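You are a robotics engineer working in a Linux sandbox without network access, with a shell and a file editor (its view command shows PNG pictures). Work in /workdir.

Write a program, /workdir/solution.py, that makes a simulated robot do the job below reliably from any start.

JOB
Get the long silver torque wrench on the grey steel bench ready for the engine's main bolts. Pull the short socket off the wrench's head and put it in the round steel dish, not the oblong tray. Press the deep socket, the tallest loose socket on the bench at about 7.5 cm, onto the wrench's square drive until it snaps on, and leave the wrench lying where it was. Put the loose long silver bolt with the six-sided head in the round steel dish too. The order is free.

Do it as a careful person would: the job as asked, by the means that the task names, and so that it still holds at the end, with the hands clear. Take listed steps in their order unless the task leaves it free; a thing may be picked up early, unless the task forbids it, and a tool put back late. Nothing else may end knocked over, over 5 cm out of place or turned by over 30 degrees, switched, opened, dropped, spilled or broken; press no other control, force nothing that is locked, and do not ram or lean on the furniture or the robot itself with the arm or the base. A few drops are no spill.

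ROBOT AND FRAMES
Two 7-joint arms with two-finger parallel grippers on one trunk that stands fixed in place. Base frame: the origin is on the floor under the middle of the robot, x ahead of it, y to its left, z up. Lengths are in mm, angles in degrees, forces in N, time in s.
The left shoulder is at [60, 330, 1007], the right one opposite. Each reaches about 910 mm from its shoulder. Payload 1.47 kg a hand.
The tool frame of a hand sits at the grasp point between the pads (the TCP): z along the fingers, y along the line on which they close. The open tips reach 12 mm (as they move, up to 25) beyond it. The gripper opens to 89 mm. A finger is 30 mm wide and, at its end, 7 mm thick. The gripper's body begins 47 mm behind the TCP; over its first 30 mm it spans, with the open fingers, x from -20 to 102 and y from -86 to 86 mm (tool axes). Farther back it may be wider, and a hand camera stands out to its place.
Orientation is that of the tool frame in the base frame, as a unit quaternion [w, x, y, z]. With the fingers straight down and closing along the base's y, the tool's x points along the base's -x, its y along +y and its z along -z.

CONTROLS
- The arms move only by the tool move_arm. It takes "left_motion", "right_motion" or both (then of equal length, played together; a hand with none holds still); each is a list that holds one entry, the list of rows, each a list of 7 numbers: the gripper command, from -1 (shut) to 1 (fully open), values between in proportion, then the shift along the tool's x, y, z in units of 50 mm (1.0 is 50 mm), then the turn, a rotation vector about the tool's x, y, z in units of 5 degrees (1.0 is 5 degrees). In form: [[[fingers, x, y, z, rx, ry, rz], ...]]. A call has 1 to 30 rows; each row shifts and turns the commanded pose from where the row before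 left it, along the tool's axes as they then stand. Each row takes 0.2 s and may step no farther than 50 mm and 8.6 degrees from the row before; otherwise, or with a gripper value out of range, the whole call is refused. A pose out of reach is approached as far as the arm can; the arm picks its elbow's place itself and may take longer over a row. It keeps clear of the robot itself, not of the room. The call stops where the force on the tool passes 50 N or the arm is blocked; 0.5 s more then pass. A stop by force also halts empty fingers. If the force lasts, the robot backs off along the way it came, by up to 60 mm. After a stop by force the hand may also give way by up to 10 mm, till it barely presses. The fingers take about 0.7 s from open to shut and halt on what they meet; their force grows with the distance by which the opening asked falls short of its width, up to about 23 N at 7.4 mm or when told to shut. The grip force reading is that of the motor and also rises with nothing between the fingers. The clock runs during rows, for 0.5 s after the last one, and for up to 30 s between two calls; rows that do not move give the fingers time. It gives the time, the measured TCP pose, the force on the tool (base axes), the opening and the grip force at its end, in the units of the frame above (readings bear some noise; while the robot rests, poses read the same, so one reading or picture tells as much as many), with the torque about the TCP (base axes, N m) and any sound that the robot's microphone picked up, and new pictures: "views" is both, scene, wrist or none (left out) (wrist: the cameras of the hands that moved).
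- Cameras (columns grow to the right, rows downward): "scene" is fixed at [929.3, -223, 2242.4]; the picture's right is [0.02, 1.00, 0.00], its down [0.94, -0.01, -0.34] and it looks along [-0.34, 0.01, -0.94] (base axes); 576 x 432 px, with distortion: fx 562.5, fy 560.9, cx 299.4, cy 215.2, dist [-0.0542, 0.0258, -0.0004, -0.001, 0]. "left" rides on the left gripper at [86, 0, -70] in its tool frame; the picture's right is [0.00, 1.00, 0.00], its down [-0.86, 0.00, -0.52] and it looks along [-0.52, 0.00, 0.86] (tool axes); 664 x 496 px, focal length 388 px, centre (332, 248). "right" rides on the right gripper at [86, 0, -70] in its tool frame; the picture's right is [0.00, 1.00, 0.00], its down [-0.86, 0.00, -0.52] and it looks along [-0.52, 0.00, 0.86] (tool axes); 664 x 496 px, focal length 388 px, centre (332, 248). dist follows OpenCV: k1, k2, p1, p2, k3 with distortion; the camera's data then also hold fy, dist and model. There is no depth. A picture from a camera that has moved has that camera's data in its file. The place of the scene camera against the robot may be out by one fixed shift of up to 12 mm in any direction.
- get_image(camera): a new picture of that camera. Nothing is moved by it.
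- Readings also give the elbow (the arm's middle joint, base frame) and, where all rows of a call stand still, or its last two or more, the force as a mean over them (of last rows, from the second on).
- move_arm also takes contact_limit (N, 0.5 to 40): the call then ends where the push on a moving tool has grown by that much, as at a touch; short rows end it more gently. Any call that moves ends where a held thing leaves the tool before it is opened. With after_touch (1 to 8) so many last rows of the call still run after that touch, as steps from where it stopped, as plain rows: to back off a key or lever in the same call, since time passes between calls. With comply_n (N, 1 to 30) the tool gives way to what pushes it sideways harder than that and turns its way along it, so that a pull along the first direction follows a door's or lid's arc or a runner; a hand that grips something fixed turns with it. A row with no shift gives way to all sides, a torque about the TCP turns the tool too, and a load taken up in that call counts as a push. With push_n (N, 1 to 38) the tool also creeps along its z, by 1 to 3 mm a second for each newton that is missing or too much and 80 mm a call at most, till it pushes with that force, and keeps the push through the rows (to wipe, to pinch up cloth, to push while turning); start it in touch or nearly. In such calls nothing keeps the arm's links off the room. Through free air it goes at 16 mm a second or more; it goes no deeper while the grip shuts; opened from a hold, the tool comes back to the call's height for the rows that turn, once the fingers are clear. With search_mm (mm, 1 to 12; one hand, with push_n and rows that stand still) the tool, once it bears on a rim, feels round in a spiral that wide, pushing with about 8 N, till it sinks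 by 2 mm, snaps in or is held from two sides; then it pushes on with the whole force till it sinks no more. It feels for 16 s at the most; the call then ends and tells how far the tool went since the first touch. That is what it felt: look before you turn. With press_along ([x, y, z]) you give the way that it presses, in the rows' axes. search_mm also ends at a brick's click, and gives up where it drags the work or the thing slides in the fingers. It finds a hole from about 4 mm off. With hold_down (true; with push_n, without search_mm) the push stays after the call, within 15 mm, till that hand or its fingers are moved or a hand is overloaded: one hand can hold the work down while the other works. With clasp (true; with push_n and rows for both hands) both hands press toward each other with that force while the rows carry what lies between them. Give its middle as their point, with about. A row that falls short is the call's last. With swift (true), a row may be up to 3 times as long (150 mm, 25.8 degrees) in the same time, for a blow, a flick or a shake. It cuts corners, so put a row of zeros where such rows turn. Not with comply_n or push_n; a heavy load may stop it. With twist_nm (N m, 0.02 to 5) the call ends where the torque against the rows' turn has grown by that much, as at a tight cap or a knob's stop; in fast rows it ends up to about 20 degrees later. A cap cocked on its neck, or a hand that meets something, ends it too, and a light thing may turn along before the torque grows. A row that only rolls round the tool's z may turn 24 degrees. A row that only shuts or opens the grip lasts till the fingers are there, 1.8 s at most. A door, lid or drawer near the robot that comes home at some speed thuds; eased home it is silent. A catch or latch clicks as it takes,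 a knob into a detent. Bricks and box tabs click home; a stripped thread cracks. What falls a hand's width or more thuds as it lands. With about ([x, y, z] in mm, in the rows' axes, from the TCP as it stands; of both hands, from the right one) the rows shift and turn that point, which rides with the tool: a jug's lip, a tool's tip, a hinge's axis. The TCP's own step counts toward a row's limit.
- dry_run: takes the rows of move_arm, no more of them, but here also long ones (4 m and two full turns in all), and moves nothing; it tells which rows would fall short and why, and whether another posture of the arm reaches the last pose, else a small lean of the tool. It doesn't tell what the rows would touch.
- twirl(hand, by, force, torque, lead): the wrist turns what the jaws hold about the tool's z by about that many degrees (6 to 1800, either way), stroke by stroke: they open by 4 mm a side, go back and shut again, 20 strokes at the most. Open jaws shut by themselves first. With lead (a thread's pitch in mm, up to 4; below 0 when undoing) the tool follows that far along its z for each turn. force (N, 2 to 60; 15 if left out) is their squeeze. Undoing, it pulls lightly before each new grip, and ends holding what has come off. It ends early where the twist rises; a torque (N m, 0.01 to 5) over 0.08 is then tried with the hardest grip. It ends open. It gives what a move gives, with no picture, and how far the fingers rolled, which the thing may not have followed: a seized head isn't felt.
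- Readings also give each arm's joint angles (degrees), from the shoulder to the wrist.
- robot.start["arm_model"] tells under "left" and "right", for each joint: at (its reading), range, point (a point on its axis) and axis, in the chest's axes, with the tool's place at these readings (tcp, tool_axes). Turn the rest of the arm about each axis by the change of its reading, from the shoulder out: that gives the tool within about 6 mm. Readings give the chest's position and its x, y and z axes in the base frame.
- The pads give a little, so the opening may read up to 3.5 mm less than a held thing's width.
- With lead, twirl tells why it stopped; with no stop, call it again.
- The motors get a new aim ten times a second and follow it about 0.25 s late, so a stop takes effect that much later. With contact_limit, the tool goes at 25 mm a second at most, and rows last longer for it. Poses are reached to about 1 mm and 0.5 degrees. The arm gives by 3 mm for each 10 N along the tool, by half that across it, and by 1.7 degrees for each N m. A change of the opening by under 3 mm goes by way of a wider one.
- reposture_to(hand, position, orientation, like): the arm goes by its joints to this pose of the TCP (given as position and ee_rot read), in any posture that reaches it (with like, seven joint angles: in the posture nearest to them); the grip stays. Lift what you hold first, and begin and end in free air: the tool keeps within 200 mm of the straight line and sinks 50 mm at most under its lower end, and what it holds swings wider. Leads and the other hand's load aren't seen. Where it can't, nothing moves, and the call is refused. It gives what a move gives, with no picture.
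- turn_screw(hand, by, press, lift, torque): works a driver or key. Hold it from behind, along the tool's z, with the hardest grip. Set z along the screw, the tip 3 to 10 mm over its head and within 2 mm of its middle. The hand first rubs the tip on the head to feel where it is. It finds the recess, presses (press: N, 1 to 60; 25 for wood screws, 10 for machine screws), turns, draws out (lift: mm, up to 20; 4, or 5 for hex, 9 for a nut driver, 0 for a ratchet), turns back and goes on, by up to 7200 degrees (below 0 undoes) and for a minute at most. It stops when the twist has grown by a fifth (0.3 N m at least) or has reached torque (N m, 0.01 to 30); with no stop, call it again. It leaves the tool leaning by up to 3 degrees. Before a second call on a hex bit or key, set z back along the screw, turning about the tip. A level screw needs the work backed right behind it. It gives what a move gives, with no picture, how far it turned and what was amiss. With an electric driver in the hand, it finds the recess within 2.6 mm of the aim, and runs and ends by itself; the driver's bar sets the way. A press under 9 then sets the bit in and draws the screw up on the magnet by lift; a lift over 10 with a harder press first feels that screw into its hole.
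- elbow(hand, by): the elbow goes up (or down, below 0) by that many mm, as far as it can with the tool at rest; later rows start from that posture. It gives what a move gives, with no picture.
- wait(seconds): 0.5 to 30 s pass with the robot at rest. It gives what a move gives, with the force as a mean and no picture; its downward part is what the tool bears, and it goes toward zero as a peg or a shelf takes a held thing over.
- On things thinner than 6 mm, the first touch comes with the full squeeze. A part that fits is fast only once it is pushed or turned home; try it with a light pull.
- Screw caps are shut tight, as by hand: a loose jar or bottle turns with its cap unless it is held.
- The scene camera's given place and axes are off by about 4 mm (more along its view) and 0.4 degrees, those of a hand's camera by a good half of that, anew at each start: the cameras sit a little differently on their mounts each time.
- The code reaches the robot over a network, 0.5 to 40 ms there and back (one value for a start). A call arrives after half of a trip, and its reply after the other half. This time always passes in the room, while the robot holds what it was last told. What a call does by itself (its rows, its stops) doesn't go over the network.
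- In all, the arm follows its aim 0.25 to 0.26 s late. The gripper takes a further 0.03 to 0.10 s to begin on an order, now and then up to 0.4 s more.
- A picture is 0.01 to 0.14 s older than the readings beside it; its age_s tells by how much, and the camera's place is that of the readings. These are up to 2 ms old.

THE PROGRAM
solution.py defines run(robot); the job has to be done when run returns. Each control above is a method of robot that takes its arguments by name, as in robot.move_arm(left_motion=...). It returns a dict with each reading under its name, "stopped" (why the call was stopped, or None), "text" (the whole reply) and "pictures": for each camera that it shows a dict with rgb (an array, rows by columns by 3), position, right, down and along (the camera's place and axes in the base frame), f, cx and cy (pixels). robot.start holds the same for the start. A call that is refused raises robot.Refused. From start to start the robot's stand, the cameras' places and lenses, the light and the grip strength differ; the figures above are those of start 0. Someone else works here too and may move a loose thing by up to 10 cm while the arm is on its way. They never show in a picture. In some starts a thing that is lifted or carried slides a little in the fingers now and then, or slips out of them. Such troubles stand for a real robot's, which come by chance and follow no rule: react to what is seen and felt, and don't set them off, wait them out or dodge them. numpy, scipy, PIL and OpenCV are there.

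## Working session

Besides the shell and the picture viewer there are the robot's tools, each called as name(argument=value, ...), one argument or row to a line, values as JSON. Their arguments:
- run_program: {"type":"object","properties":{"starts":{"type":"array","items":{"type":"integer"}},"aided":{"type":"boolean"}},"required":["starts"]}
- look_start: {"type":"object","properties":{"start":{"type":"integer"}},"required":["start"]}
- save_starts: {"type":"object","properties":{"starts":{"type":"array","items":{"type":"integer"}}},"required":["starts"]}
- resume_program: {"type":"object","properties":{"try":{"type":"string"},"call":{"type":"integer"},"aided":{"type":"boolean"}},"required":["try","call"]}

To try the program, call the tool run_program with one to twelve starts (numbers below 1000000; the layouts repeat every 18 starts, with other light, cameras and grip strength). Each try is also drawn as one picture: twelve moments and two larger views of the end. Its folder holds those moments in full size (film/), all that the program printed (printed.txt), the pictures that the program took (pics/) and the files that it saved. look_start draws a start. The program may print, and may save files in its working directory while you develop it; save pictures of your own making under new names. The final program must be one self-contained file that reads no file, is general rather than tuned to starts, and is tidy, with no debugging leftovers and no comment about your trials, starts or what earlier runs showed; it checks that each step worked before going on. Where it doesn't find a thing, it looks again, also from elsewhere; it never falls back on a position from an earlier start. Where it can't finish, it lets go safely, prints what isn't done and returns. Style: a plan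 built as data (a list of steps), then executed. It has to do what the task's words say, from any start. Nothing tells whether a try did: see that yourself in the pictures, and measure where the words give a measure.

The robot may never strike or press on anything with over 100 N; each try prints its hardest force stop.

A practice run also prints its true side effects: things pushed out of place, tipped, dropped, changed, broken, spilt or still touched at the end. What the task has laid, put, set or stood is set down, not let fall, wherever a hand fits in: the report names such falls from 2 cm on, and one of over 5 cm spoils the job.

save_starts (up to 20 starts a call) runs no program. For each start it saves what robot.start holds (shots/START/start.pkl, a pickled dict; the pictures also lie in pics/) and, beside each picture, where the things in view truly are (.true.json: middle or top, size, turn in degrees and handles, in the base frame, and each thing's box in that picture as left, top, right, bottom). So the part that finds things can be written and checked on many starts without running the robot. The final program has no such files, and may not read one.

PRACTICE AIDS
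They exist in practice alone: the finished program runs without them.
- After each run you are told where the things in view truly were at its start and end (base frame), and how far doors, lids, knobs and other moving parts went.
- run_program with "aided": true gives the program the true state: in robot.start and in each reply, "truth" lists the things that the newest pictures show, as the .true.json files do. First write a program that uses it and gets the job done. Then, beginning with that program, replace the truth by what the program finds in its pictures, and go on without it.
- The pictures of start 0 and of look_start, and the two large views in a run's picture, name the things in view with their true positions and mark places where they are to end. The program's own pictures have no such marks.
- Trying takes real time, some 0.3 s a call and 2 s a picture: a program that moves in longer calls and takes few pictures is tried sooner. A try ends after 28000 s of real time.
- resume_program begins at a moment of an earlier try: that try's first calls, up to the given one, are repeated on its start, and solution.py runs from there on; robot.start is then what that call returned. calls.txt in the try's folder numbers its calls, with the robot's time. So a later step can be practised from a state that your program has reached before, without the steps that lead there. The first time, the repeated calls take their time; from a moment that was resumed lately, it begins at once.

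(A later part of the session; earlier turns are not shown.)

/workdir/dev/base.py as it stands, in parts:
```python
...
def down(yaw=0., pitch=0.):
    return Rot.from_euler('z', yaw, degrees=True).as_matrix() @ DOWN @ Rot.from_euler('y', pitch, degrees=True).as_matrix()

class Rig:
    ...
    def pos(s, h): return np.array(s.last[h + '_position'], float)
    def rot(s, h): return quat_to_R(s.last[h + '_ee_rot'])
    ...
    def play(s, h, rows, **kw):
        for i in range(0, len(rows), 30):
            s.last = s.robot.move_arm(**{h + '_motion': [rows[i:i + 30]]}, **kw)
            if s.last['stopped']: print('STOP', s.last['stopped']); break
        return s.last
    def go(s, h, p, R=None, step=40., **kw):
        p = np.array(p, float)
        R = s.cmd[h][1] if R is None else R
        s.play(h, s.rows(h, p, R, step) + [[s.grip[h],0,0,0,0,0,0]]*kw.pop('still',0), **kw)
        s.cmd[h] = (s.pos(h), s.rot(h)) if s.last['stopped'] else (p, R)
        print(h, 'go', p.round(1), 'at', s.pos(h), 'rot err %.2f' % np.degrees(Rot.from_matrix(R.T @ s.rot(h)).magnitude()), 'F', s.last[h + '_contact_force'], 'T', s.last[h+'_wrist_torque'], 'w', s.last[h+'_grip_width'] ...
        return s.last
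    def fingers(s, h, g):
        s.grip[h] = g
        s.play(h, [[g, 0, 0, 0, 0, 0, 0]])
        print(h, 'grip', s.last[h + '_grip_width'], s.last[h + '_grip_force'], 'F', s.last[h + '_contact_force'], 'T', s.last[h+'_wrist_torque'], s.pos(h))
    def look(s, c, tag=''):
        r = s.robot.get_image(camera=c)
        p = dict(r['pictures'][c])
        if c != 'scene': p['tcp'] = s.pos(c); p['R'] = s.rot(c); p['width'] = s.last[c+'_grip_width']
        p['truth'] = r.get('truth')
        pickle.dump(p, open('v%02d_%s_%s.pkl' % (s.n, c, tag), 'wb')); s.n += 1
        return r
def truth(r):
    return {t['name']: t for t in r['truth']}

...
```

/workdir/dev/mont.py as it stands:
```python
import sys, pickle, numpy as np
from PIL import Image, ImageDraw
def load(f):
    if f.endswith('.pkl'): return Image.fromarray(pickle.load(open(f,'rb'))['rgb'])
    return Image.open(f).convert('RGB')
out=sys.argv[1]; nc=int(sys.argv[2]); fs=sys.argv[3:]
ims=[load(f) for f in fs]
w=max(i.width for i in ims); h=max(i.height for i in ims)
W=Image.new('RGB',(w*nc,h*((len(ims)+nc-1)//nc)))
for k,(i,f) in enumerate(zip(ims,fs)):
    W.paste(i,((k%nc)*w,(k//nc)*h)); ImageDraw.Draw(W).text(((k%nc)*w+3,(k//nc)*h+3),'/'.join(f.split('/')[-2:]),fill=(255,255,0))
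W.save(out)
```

View /tmp/a.png

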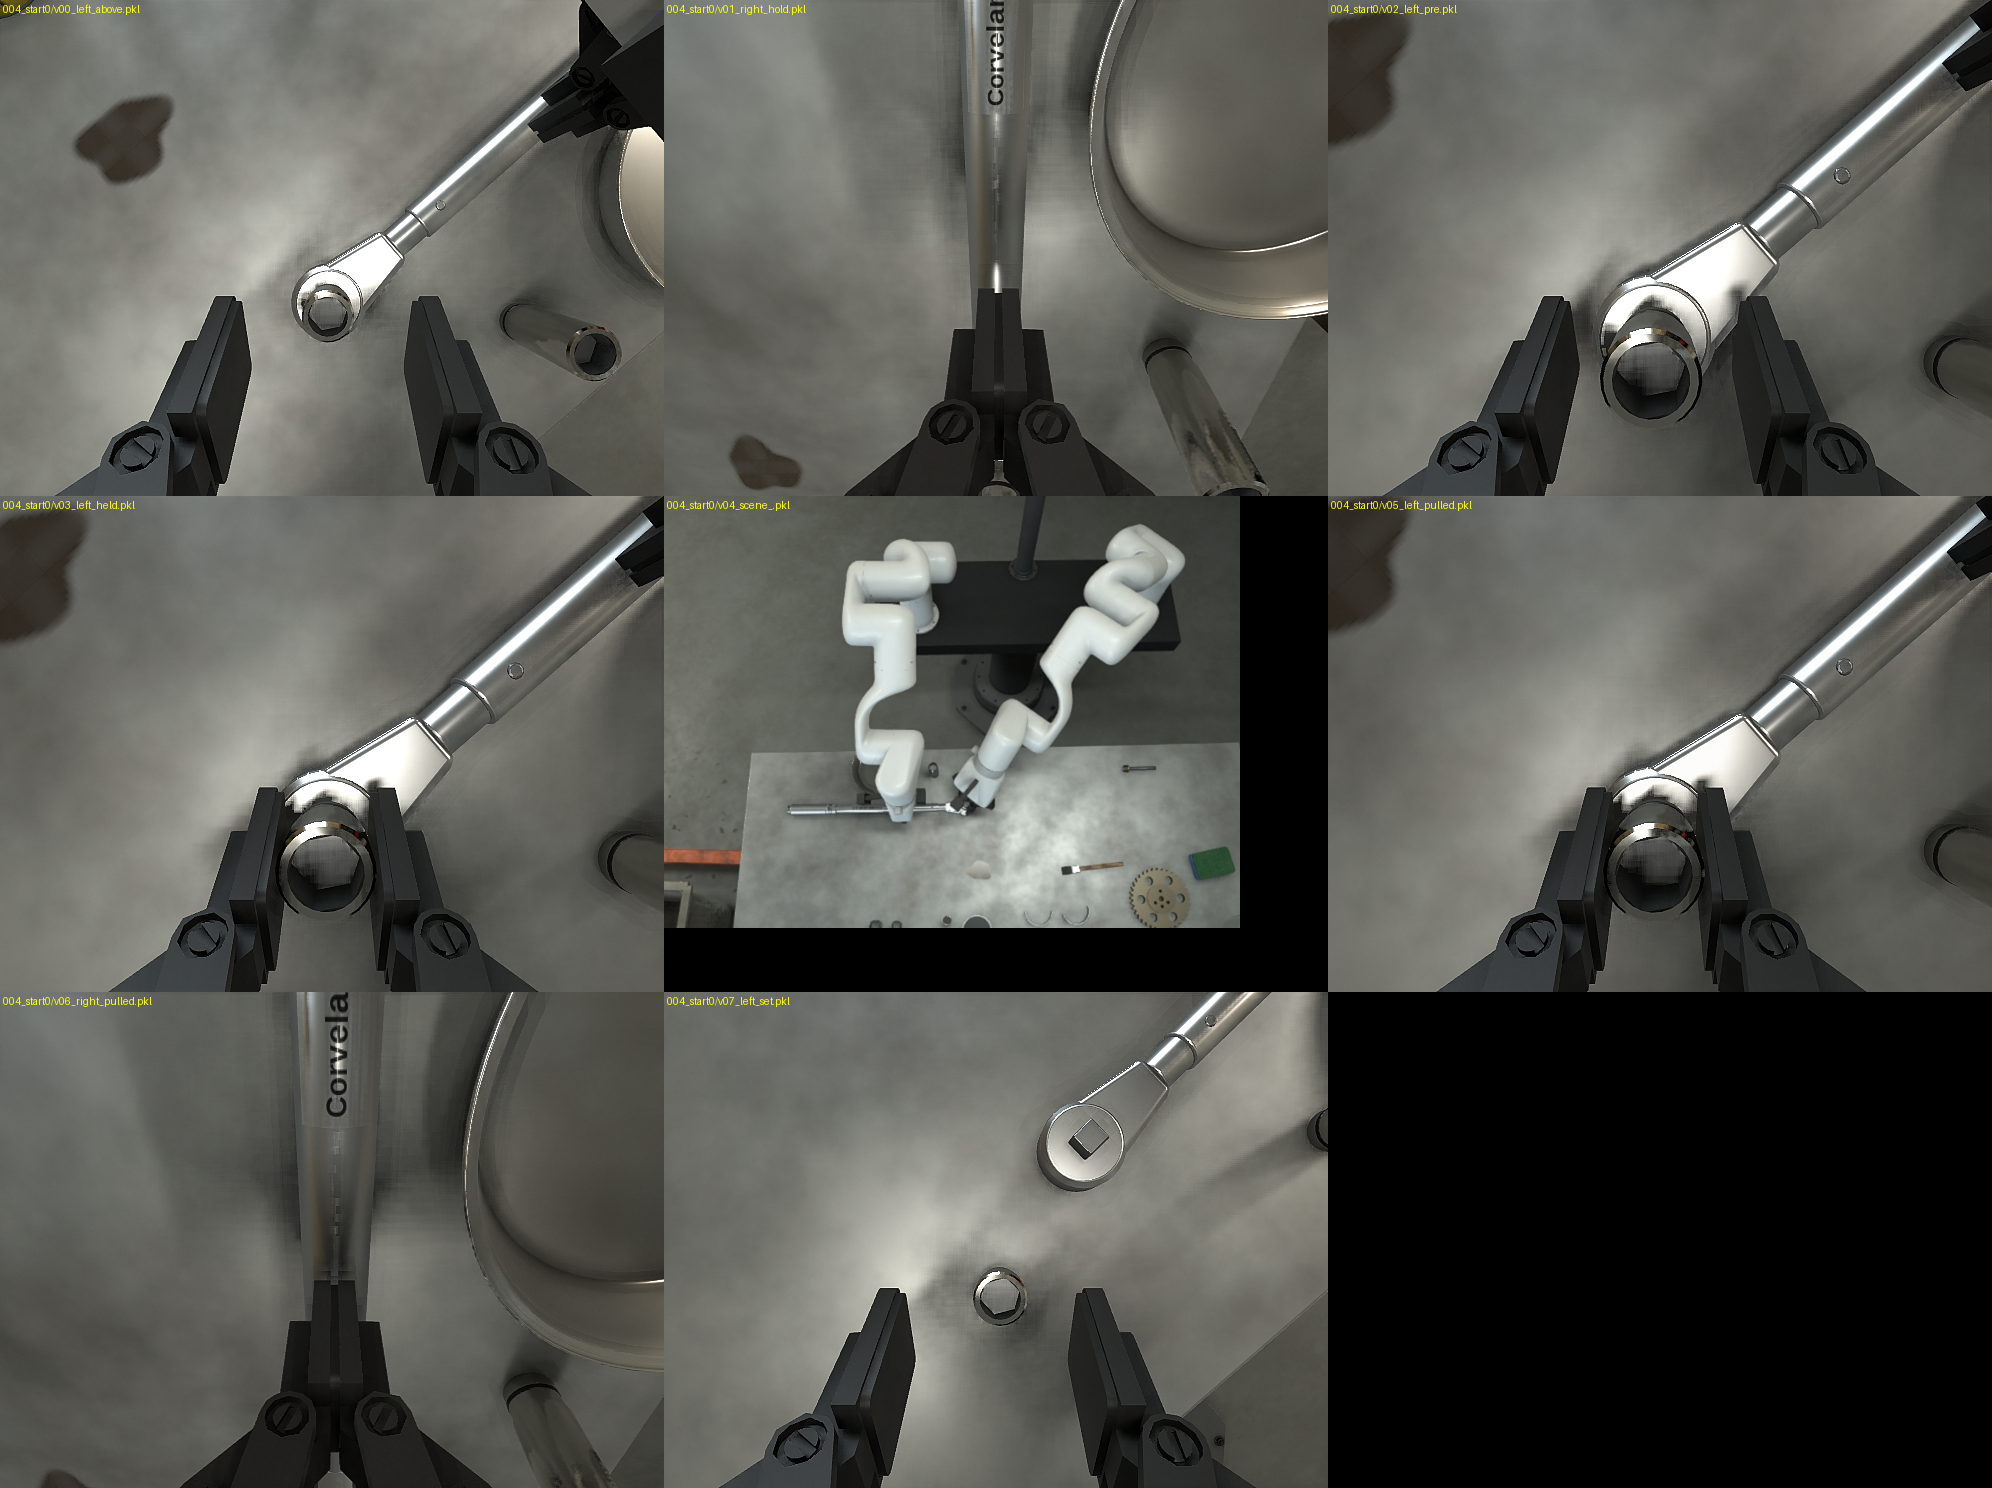

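View /tmp/b.png

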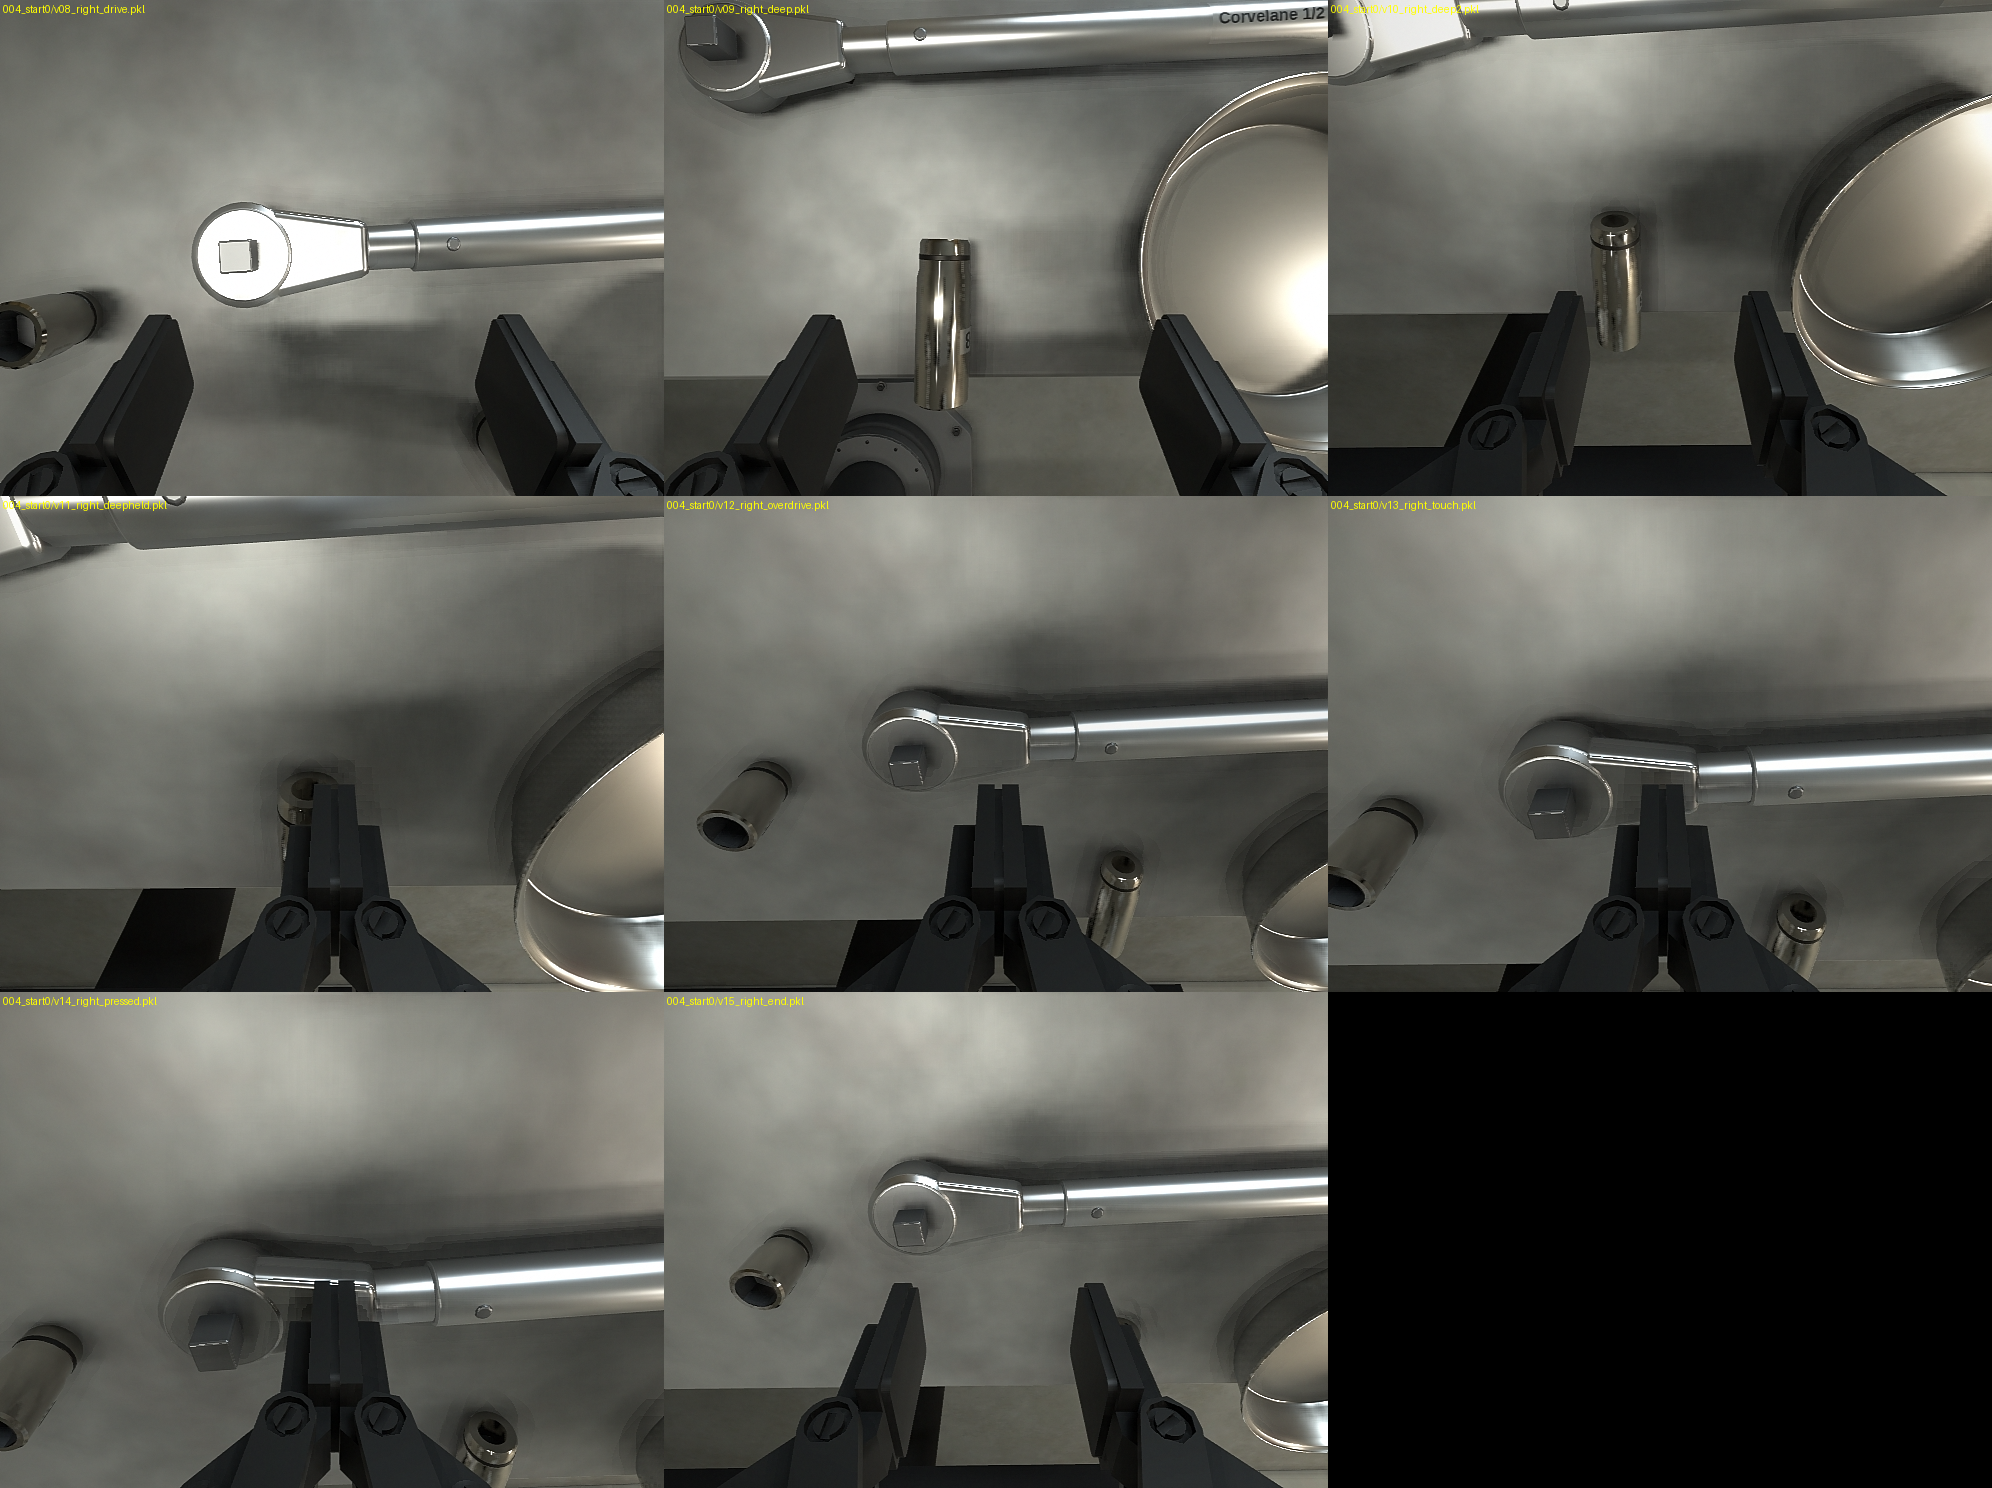

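```bash
cd /workdir; cat > dev/crop.py <<'EOF'
import sys, pickle, numpy as np, cv2
# crop.py out half scale file u v [file u v ...]
out=sys.argv[1]; hf=int(sys.argv[2]); sc=int(sys.argv[3]); a=sys.argv[4:]
ims=[]
for f,u,v in zip(a[::3],a[1::3],a[2::3]):
    im=pickle.load(open(f,'rb'))['rgb'] if f.endswith('pkl') else cv2.imread(f)[...,::-1].copy()
    c=cv2.getRectSubPix(im,(2*hf,2*hf),(float(u),float(v)))
    c=(255*(c/255.)**0.7).astype(np.uint8)
    ims.append(cv2.resize(c,None,fx=sc,fy=sc,interpolation=cv2.INTER_CUBIC))
nc=min(len(ims),max(1,1600//(2*hf*sc)))
while len(ims)%nc: ims.append(ims[0]*0)
cv2.imwrite(out,np.vstack([np.hstack(ims[i:i+nc]) for i in range(0,len(ims),nc)])[...,::-1])
EOF
d=runs/004_start0; python3 dev/crop.py /tmp/a.png 50 5 $d/v14*.pkl 488 445 $d/v10*.pkl 287 240 $d/v13*.pkl 475 425 $d/v08*.pkl 240 256 $d/v07*.pkl 336 305 runs/002_start0/v06*.pkl 332 262
cat dev/base.py > solution.py; cat >> solution.py <<'EOF'

def show(r, names=('torque wrench','socket','deep socket','spare main bolt')):
    for t in r['truth']:
        if t['name'] in names and t['centre'][0]<800: print('   ', t['name'], t['centre'], t['yaw'], t['tilt'])
def sync(g,h):
    g.play(h, [[g.grip[h],0,0,0,0,0,0]]*2)
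    g.cmd[h]=(g.pos(h), g.rot(h))
def run(robot):
    g = Rig(robot)
    T = truth(robot.start)
    s = np.array([660.,-200,845]); d = np.array([570.,-280,837]); b = np.array(T['spare main bolt']['centre'])
    g.go('right', [560, -350, 1050], down(90))
    g.fingers('right', -0.85)
    g.go('right', [s[0], s[1]-130, 870], down(90), still=2)
    az = np.degrees(np.arctan2(s[1]-330, s[0]-60))
    R = down(az+180, 30)
    g.go('left', [520, 100, 1050], down(90, 15))
    g.grip['left']=0.1
    tcp = np.array([s[0], s[1], 850.]) - 6*R[:,2]
    g.go('left', tcp+[0,0,60], R, still=2)
    g.go('right', [s[0], s[1]-130, 840], contact_limit=4)
    g.last = robot.move_arm(right_motion=[[[-0.85,0,0,0,0,0,0]]*6], push_n=28, hold_down=True); print(g.last['text'])
    g.go('left', tcp, R, step=15, still=2)
    g.fingers('left', -1)
    for z in [10,20,30,40,50,60]:
        g.go('left', tcp+[0,0,z], step=4, still=1); print('   right F', g.last['right_contact_force'], g.pos('right'))
        if g.pos('left')[2] > tcp[2]+15: break
    show(g.look('left', 'pulled')); g.look('right','pulled')
    g.go('left', tcp+[0,100,30])
    g.go('left', tcp+[-40,120,-15])
    g.go('left', tcp+[-40,120,-35], contact_limit=3)
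    g.fingers('left', 0.1)
    g.go('left', tcp+[-40,120,60])
    show(g.look('left','set'))
    g.go('left', [450, 250, 1050], down(160, 15))
    g.cmd['right']=(g.pos('right'), g.rot('right'))
    g.go('right', [s[0], s[1]-150, 990])
    sync(g,'right')
    g.fingers('right', 1)
    R = down(180, 31.2)
    def over(p, h, R):
        return np.array([p[0], p[1], p[2]+h]) - R@[86,0,-70]
    g.go('right', over([660,-200,837],200,R), R, still=2); g.look('right','drive')
    g.go('right', over([570,-280,875],160,R), R, still=2); g.look('right','deep')
    R = down(180)
    g.grip['right']=0.1
    g.go('right', [570,-280,920], R, still=2); g.look('right','deep2')
    sync(g,'right')
    g.go('right', [570,-280,860], R, step=15, still=2)
    g.fingers('right', -1); g.look('right','deepheld')
    g.go('right', [570,-280,910], R, step=15, still=2)
    g.go('right', [660,-200,910], R, step=15, still=2); show(g.look('right','overdrive'))
    g.go('right', [660,-200,880], R, contact_limit=4)
    g.look('right','touch')
    g.last = robot.move_arm(right_motion=[[[-1,0,0,0,0,0,0]]*6], push_n=25, search_mm=4); print(g.last['text'])
    show(g.look('right','pressed'))
    g.cmd['right']=(g.pos('right'), g.rot('right'))
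    p=g.pos('right')
    for z in (0,3,6,9,12): g.go('right', p+[0,0,z], still=3)
    g.go('right', p+[0,0,3], still=3)
    g.fingers('right', 0.1)
    g.go('right', p+[0,0,70], still=3)
    show(g.look('right','end'))
EOF
```

```text
(no output)
```

View /tmp/a.png

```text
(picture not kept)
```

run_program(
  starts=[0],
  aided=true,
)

```text
start 0: the program ran to its end; ended at 77 s after 53 calls; force stops 1, the hardest at 50 N; side effects: torque wrench was pushed out of place; picture: runs/005_start0/film.png
truly, at the start (base frame, mm): torque wrench middle [660.0, -353.0, 818.0], turned -90.0 degrees; spare main bolt middle [569.0, 262.0, 808.0], turned 0.0 degrees; steel parts dish middle [559.0, -415.0, 821.0], turned -90.0 degrees; socket middle [660.0, -200.0, 845.0], turned -90.0 degrees; deep socket middle [570.0, -280.0, 837.0], turned -90.0 degrees
truly, at the end (base frame, mm): torque wrench middle [641.0, -247.0, 818.0], turned -85.0 degrees; spare main bolt middle [569.0, 262.0, 808.0], turned 0.0 degrees; steel parts dish middle [559.0, -415.0, 821.0], turned -90.0 degrees; deep socket middle [662.0, -199.0, 837.0], turned -90.0 degrees; socket middle [628.0, -94.0, 845.0], turned -82.0 degrees; new valve lifter middle [935.0, -250.0, 824.0], turned -90.0 degrees; torque setting grip middle [662.0, -484.0, 815.0], turned to 200.2 degrees (shut 0.0, open 300.0); moly paste tin middle [960.0, -180.0, 814.0], turned -90.0 degrees; main bearing shell middle [937.0, -30.0, 810.0], turned 0.0 degrees; socket middle [945.0, -370.0, 820.0], turned -90.0 degrees; paste brush middle [820.0, 112.0, 805.0], turned -85.0 degrees; socket middle [945.0, -420.0, 820.0], turned -90.0 degrees; main bearing shell middle [936.0, 64.0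, 810.0], turned 15.0 degrees
truly, parts that move: torque setting grip turns from 0 (shut) to 300 (open) degrees: 200 at the start, 200 to 200.2 on the way, 200.2 at the end; fastener drawer slides from 0 (shut) to 360 (open) mm: 0 at the start, 0 to 0 on the way, 0 at the end; gasket drawer slides from 0 (shut) to 360 (open) mm: 0 at the start, 0 to 0 on the way, 0 at the end
4.82]
right_wrist_torque: [0.0, -0.05, -0.02]
right_grip_width: 25.0
right_grip_force: 22.8
right_joint angles: [10.4, 34.2, 2.6, 87.3, -1.7, 59.0, 13.7]
right_elbow: [263.4, -290.6, 1218.4]
right joints allow a turn about the tool's z of: [180.0, -210.0]
the right tool went since the first touch: [1.3, 0.7, -6.8]
chest position: [0.0, -0.0, 1006.9]
chest axes: [[1.0, 0.0, 0.0], [0.0, 1.0, 0.0], [0.0, 0.0, 1.0]]
stops so far: 4, the hardest at 50 N
stopped in row 6 (right hand): it sank and bears again, or is held from two sides; the commanded pose is now the measured one
    torque wrench [641.0, -247.0, 818.0] -85.0 0
    spare main bolt [569.0, 262.0, 808.0] 0.0 86
    deep socket [661.0, -198.0, 838.0] -90.0 0
    socket [628.0, -94.0, 845.0] -82.0 0
right go [ 660.  -198.2  859.6] at [ 660.1 -198.1  859.6] rot err 0.11 F [0.4, 0.4, 0.4] T [-0.05, -0.03, 0.01] w 25.0 [10.4, 34.3, 2.6, 87.2, -1.7, 59.2, 13.7] t 68.1 ['stops so far: 4, the hardest at 50 N']
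right go [ 660.  -198.2  862.6] at [ 660.  -198.2  862.4] rot err 0.11 F [-0.9, 0.0, -1.6] T [0.0, 0.0, 0.0] w 25.0 [10.4, 34.0, 2.6, 87.1, -1.7, 59.4, 13.7] t 69.4 ['stops so far: 4, the hardest at 50 N']
right go [ 660.  -198.2  865.6] at [ 660.3 -198.4  865.3] rot err 0.11 F [-0.2, -0.6, -1.0] T [0.01, 0.01, -0.01] w 25.0 [10.4, 33.9, 2.6, 86.7, -1.7, 59.9, 13.7] t 70.8 ['stops so far: 4, the hardest at 50 N']
right go [ 660.  -198.2  868.6] at [ 660.6 -197.3  869.3] rot err 0.11 F [0.5, 0.6, -1.3] T [0.02, 0.0, 0.0] w 25.0 [10.5, 33.7, 2.6, 86.4, -1.7, 60.4, 13.8] t 72.1 ['stops so far: 4, the hardest at 50 N']
right go [ 660.  -198.2  871.6] at [ 661.5 -197.7  871.5] rot err 0.11 F [-0.1, -0.4, -1.0] T [-0.01, -0.02, 0.01] w 25.0 [10.4, 33.8, 2.6, 85.9, -1.7, 60.9, 13.7] t 73.4 ['stops so far: 4, the hardest at 50 N']
right go [ 660.  -198.2  862.6] at [ 661.1 -198.6  862.3] rot err 0.11 F [-0.4, 0.3, -0.4] T [0.0, -0.02, -0.01] w 25.0 [10.4, 34.2, 2.5, 86.8, -1.7, 59.6, 13.7] t 74.7 ['stops so far: 4, the hardest at 50 N']
right grip 48.6 0.0 F [0.0, -1.3, 0.4] T [-0.01, -0.01, 0.01] [ 661.1 -198.6  862.4]
right go [ 660.  -198.2  929.6] at [ 660.3 -197.5  930.5] rot err 0.11 F [-0.4, 0.8, -0.4] T [0.03, -0.03, 0.01] w 48.6 [10.5, 30.6, 2.7, 81.1, -1.5, 68.8, 13.6] t 77.3 ['stops so far: 4, the hardest at 50 N']
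    torque wrench [641.0, -247.0, 818.0] -85.0 0
    spare main bolt [569.0, 262.0, 808.0] 0.0 86
    deep socket [662.0, -199.0, 837.0] -90.0 0
    socket [628.0, -94.0, 845.0] -82.0 0
```

```bash
cd /workdir; d=$(ls -d runs/*|tail -1); cat $d/printed.txt | grep -v -E "^(chest|left_(ee|joint|elbow|wrist)|right_(ee|joint|elbow))" | cut -c1-230; python3 dev/mont.py /tmp/b.png 3 $d/v0[3-9]*.pkl $d/v1*.pkl
```

```text
right go [ 560. -350. 1050.] at [ 560.5 -347.7 1049.6] rot err 0.16 F [0.4, -0.5, 0.1] T [0.01, 0.05, 0.03] w 88.8 [-2.4, 4.2, 0.4, 98.4, -0.1, 77.4, 88.0] t 3.0 []
right grip 5.9 0.0 F [0.3, 0.6, -0.6] T [-0.02, 0.0, 0.01] [ 560.7 -347.9 1049.5]
right go [ 660. -330.  870.] at [ 660.8 -330.   869.4] rot err 0.18 F [0.3, 0.2, -0.3] T [0.0, 0.02, 0.0] w 5.9 [-0.4, 30.5, 0.5, 91.7, -0.3, 57.9, 90.1] t 6.4 []
left go [ 520.  100. 1050.] at [ 520.2  100.9 1049. ] rot err 0.32 F [0.5, 0.6, -0.3] T [-0.02, 0.03, 0.03] w 88.8 [22.5, 1.9, -2.0, 103.5, 15.2, 69.8, -74.0] t 9.3 []
left go [ 657.8 -198.   915.2] at [ 657.1 -198.4  916.5] rot err 0.25 F [0.3, 0.2, -0.2] T [0.0, 0.01, 0.01] w 48.7 [45.5, 51.5, -6.8, 60.7, 7.4, 38.1, -3.4] t 12.1 []
STOP stopped in row 1 (right hand): the force on the tool changed by as much as was asked; the commanded pose now lies on the row's line, as far along as the tool got
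right go [ 660. -330.  840.] at [ 661.2 -329.5  849.9] rot err 0.23 F [-1.5, 0.0, 0.9] T [-0.01, -0.01, 0.01] w 5.9 [-0.3, 32.0, 0.4, 92.6, -0.2, 55.5, 90.0] t 13.8 ["stopped in row 1 (right hand): the force on the tool changed by
clock: 15.6
left_position: [656.4, -198.2, 916.9]
left_contact_force: [-0.4, 0.5, 0.5]
left_mean force: [-0.11, 0.08, 0.07]
left_grip_width: 48.7
left_grip_force: 0.0
right_position: [664.4, -329.7, 850.0]
right_contact_force: [-10.2, -0.2, 28.5]
right_mean force: [-8.49, -0.28, 21.03]
right_still pressing with: 28
right_wrist_torque: [0.03, 0.42, -0.06]
right_grip_width: 7.5
right_grip_force: 4.1
right joints allow a turn about the tool's z of: [110.0, -290.0]
left go [ 657.8 -198.   855.2] at [ 656.9 -198.1  856.1] rot err 0.19 F [0.2, -0.7, 0.0] T [-0.04, 0.03, -0.01] w 48.7 [45.2, 55.7, -6.0, 63.4, 7.6, 31.2, -3.8] t 18.0 []
left grip 25.5 22.8 F [2.7, 1.5, 0.3] T [0.06, -0.02, 0.01] [ 658.9 -195.9  856.1]
left go [ 657.8 -198.   865.2] at [ 658.9 -195.9  856.1] rot err 0.44 F [5.9, -1.0, -9.7] T [-0.17, -0.18, -0.01] w 25.5 [45.0, 55.8, -6.0, 63.0, 7.5, 31.8, -3.8] t 20.4 []
   right F [-10.3, 0.0, 28.4] [ 664.8 -329.5  850. ]
left go [ 657.8 -198.   875.2] at [ 658.3 -195.7  856.4] rot err 0.96 F [10.0, -5.4, -17.3] T [0.0, -0.13, 0.05] w 25.5 [45.1, 56.0, -6.1, 62.3, 7.3, 33.0, -3.6] t 21.8 []
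   right F [-12.5, -0.2, 28.6] [ 664.7 -329.4  850.1]
left go [ 657.8 -198.   885.2] at [ 656.8 -194.8  856.7] rot err 1.70 F [9.4, -4.9, -18.1] T [-0.06, -0.09, -0.03] w 25.5 [45.0, 55.9, -6.1, 61.9, 7.2, 34.1, -3.5] t 23.1 []
   right F [-12.3, 0.4, 28.8] [ 664.  -328.6  850.3]
STOP stopped in row 4 (left hand): the arm was blocked; the commanded pose is now the measured one
left go [ 657.8 -198.   895.2] at [ 657.1 -194.   856.7] rot err 2.27 F [5.2, -2.5, -1.5] T [-0.1, 0.12, -0.09] w 25.5 [44.6, 56.4, -5.7, 60.7, 7.0, 35.5, -3.6] t 24.9 ['stops so far: 1', 'stopped in row 4 (left hand): the arm was
   right F [-10.0, 1.2, 27.8] [ 664.3 -327.7  850.3]
STOP stopped in row 14 (left hand): the arm was blocked; the commanded pose is now the measured one
left go [ 657.8 -198.   905.2] at [ 655.5 -192.7  857.7] rot err 3.15 F [7.1, -3.2, -2.1] T [-0.1, 0.2, -0.08] w 25.5 [44.4, 58.2, -5.7, 55.8, 5.9, 41.7, -2.7] t 28.7 ['stops so far: 2', 'stopped in row 14 (left hand): the arm was
   right F [-11.6, 3.4, 27.3] [ 663.9 -326.6  850.2]
STOP stopped in row 16 (left hand): the arm was blocked; the commanded pose is now the measured one
left go [ 657.8 -198.   915.2] at [ 654.1 -192.   858.6] rot err 3.52 F [7.6, -4.2, -2.5] T [-0.09, 0.16, -0.03] w 25.5 [43.9, 61.8, -5.5, 47.4, 5.0, 49.9, -2.0] t 32.9 ['stops so far: 3', 'stopped in row 16 (left hand): the arm w
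   right F [-11.7, 1.8, 27.7] [ 663.7 -326.1  850.3]
    torque wrench [662.0, -350.0, 818.0] -89.0 1
    spare main bolt [569.0, 262.0, 808.0] 0.0 86
    socket [659.0, -197.0, 845.0] -89.0 1
    deep socket [570.0, -280.0, 837.0] -90.0 0
STOP stopped in row 3 (right hand): the force on the tool passed its limit at 50 N (the readings are from after the stop); the commanded pose is now the measured one
left go [657.8 -98.  885.2] at [ 647.6 -176.4  860.4] rot err 0.72 F [-0.5, 0.0, 1.5] T [0.03, 0.18, 0.08] w 24.7 [43.3, 55.6, -4.6, 58.1, 5.1, 45.4, -3.6] t 34.0 ['stops so far: 4, the hardest at 50 N', 'stopped in row 3 (right h
left go [617.8 -78.  840.2] at [623.1 -87.2 859.8] rot err 2.58 F [2.3, -6.6, 18.3] T [-0.29, -0.06, -0.06] w 24.7 [37.8, 36.9, -1.9, 91.9, 7.2, 28.0, -11.8] t 35.1 ['stops so far: 4, the hardest at 50 N']
STOP stopped in row 1 (left hand): the force on the tool changed by as much as was asked; the commanded pose now lies on the row's line, as far along as the tool got
left go [617.8 -78.  820.2] at [622.8 -87.1 859.8] rot err 2.51 F [-0.6, 2.0, 1.5] T [-0.02, -0.03, 0.01] w 24.7 [37.8, 36.7, -1.8, 92.1, 7.0, 27.9, -11.6] t 36.1 ['stops so far: 4, the hardest at 50 N', "stopped in row 1 (left ha
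left grip 48.4 0.1 F [-0.8, -0.1, 0.0] T [-0.02, 0.0, -0.02] [622.4 -87.4 859.7]
left go [617.8 -78.  915.2] at [617.6 -78.9 915.9] rot err 0.11 F [-0.1, -0.2, -0.6] T [0.0, 0.01, 0.0] w 48.4 [37.6, 30.5, -2.1, 92.3, 6.2, 33.9, -11.1] t 38.8 ['stops so far: 4, the hardest at 50 N']
    torque wrench [643.0, -247.0, 818.0] -85.0 0
    spare main bolt [569.0, 262.0, 808.0] 0.0 86
    socket [631.0, -94.0, 845.0] -82.0 0
    deep socket [570.0, -280.0, 837.0] -90.0 0
left go [ 450.  250. 1050.] at [ 450.3  249.5 1051.4] rot err 0.19 F [-1.4, -0.4, -0.6] T [0.0, 0.0, 0.02] w 48.4 [26.4, -28.3, -13.3, 133.5, -5.3, 59.3, -4.2] t 41.5 ['stops so far: 4, the hardest at 50 N']
right go [ 660. -350.  990.] at [ 660.3 -349.1  989.2] rot err 0.00 F [-0.2, 0.3, 1.1] T [-0.03, 0.01, -0.01] w 8.0 [-1.8, 24.9, -0.4, 80.4, 1.0, 74.0, 86.3] t 43.0 ['stops so far: 4, the hardest at 50 N']
right grip 89.0 0.0 F [-0.1, -0.2, 0.0] T [0.02, 0.0, -0.03] [ 660.4 -349.   989. ]
right go [ 622.7 -200.   932.6] at [ 621.7 -201.5  934.5] rot err 0.35 F [0.0, 0.1, -0.2] T [-0.01, 0.02, 0.02] w 89.0 [4.3, 7.0, 8.7, 126.2, -24.6, 18.0, 34.0] t 48.5 ['stops so far: 4, the hardest at 50 N']
right go [ 532.7 -280.   930.6] at [ 533.3 -279.5  931.9] rot err 0.35 F [1.1, -0.4, -0.5] T [-0.02, -0.02, -0.02] w 89.0 [2.3, -11.1, 3.4, 148.2, -10.6, 12.2, 15.4] t 50.3 ['stops so far: 4, the hardest at 50 N']
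right go [ 570. -280.  920.] at [ 570.3 -281.   920.7] rot err 0.40 F [0.0, 0.6, -0.6] T [0.03, -0.02, -0.01] w 49.1 [4.8, 10.6, 0.8, 111.8, -0.4, 57.5, 5.6] t 52.0 ['stops so far: 4, the hardest at 50 N']
right go [ 570. -280.  860.] at [ 569.1 -279.2  859.7] rot err 0.50 F [-0.3, 0.6, -0.3] T [-0.01, 0.03, 0.0] w 49.1 [4.8, 15.4, 0.9, 116.1, 0.1, 48.6, 5.9] t 54.9 ['stops so far: 4, the hardest at 50 N']
right grip 25.0 22.6 F [-0.2, -1.8, 0.9] T [-0.06, -0.02, -0.02] [ 569.  -279.7  859.8]
right go [ 570. -280.  910.] at [ 569.8 -279.2  909.4] rot err 0.50 F [0.1, 0.7, -1.7] T [-0.03, -0.03, -0.04] w 25.0 [4.8, 11.4, 0.9, 112.6, 0.1, 56.1, 5.9] t 57.8 ['stops so far: 4, the hardest at 50 N']
right go [ 660. -200.  910.] at [ 659.6 -199.6  908.8] rot err 0.50 F [0.9, 0.0, -1.4] T [0.01, -0.02, 0.0] w 25.0 [10.0, 30.8, 2.8, 84.5, -1.2, 64.8, 13.3] t 60.5 ['stops so far: 4, the hardest at 50 N']
    torque wrench [643.0, -247.0, 818.0] -85.0 0
    spare main bolt [569.0, 262.0, 808.0] 0.0 86
    deep socket [660.0, -200.0, 887.0] -90.0 0
    socket [631.0, -94.0, 845.0] -82.0 0
right go [ 660. -200.  880.] at [ 658.2 -199.3  880. ] rot err 0.49 F [1.2, -0.2, -0.9] T [-0.03, -0.04, -0.01] w 25.0 [10.1, 32.0, 2.7, 87.4, -1.4, 60.5, 13.4] t 62.2 ['stops so far: 4, the hardest at 50 N']
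clock: 66.8
left_position: [450.3, 250.1, 1051.0]
left_contact_force: [-0.3, 0.5, -0.1]
left_mean force: [-0.02, 0.06, 0.06]
left_grip_width: 48.4
left_grip_force: 0.0
right_position: [660.0, -198.2, 859.6]
right_contact_force: [0.3, -0.3, 1.6]
right_mean force: [0.94, -0.17, 4.82]
right_wrist_torque: [0.0, -0.05, -0.02]
right_grip_width: 25.0
right_grip_force: 22.8
right joints allow a turn about the tool's z of: [180.0, -210.0]
the right tool went since the first touch: [1.3, 0.7, -6.8]
stops so far: 4, the hardest at 50 N
stopped in row 6 (right hand): it sank and bears again, or is held from two sides; the commanded pose is now the measured one
    torque wrench [641.0, -247.0, 818.0] -85.0 0
    spare main bolt [569.0, 262.0, 808.0] 0.0 86
    deep socket [661.0, -198.0, 838.0] -90.0 0
    socket [628.0, -94.0, 845.0] -82.0 0
right go [ 660.  -198.2  859.6] at [ 660.1 -198.1  859.6] rot err 0.11 F [0.4, 0.4, 0.4] T [-0.05, -0.03, 0.01] w 25.0 [10.4, 34.3, 2.6, 87.2, -1.7, 59.2, 13.7] t 68.1 ['stops so far: 4, the hardest at 50 N']
right go [ 660.  -198.2  862.6] at [ 660.  -198.2  862.4] rot err 0.11 F [-0.9, 0.0, -1.6] T [0.0, 0.0, 0.0] w 25.0 [10.4, 34.0, 2.6, 87.1, -1.7, 59.4, 13.7] t 69.4 ['stops so far: 4, the hardest at 50 N']
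right go [ 660.  -198.2  865.6] at [ 660.3 -198.4  865.3] rot err 0.11 F [-0.2, -0.6, -1.0] T [0.01, 0.01, -0.01] w 25.0 [10.4, 33.9, 2.6, 86.7, -1.7, 59.9, 13.7] t 70.8 ['stops so far: 4, the hardest at 50 N']
right go [ 660.  -198.2  868.6] at [ 660.6 -197.3  869.3] rot err 0.11 F [0.5, 0.6, -1.3] T [0.02, 0.0, 0.0] w 25.0 [10.5, 33.7, 2.6, 86.4, -1.7, 60.4, 13.8] t 72.1 ['stops so far: 4, the hardest at 50 N']
right go [ 660.  -198.2  871.6] at [ 661.5 -197.7  871.5] rot err 0.11 F [-0.1, -0.4, -1.0] T [-0.01, -0.02, 0.01] w 25.0 [10.4, 33.8, 2.6, 85.9, -1.7, 60.9, 13.7] t 73.4 ['stops so far: 4, the hardest at 50 N']
right go [ 660.  -198.2  862.6] at [ 661.1 -198.6  862.3] rot err 0.11 F [-0.4, 0.3, -0.4] T [0.0, -0.02, -0.01] w 25.0 [10.4, 34.2, 2.5, 86.8, -1.7, 59.6, 13.7] t 74.7 ['stops so far: 4, the hardest at 50 N']
right grip 48.6 0.0 F [0.0, -1.3, 0.4] T [-0.01, -0.01, 0.01] [ 661.1 -198.6  862.4]
right go [ 660.  -198.2  929.6] at [ 660.3 -197.5  930.5] rot err 0.11 F [-0.4, 0.8, -0.4] T [0.03, -0.03, 0.01] w 48.6 [10.5, 30.6, 2.7, 81.1, -1.5, 68.8, 13.6] t 77.3 ['stops so far: 4, the hardest at 50 N']
    torque wrench [641.0, -247.0, 818.0] -85.0 0
    spare main bolt [569.0, 262.0, 808.0] 0.0 86
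    deep socket [662.0, -199.0, 837.0] -90.0 0
    socket [628.0, -94.0, 845.0] -82.0 0
```

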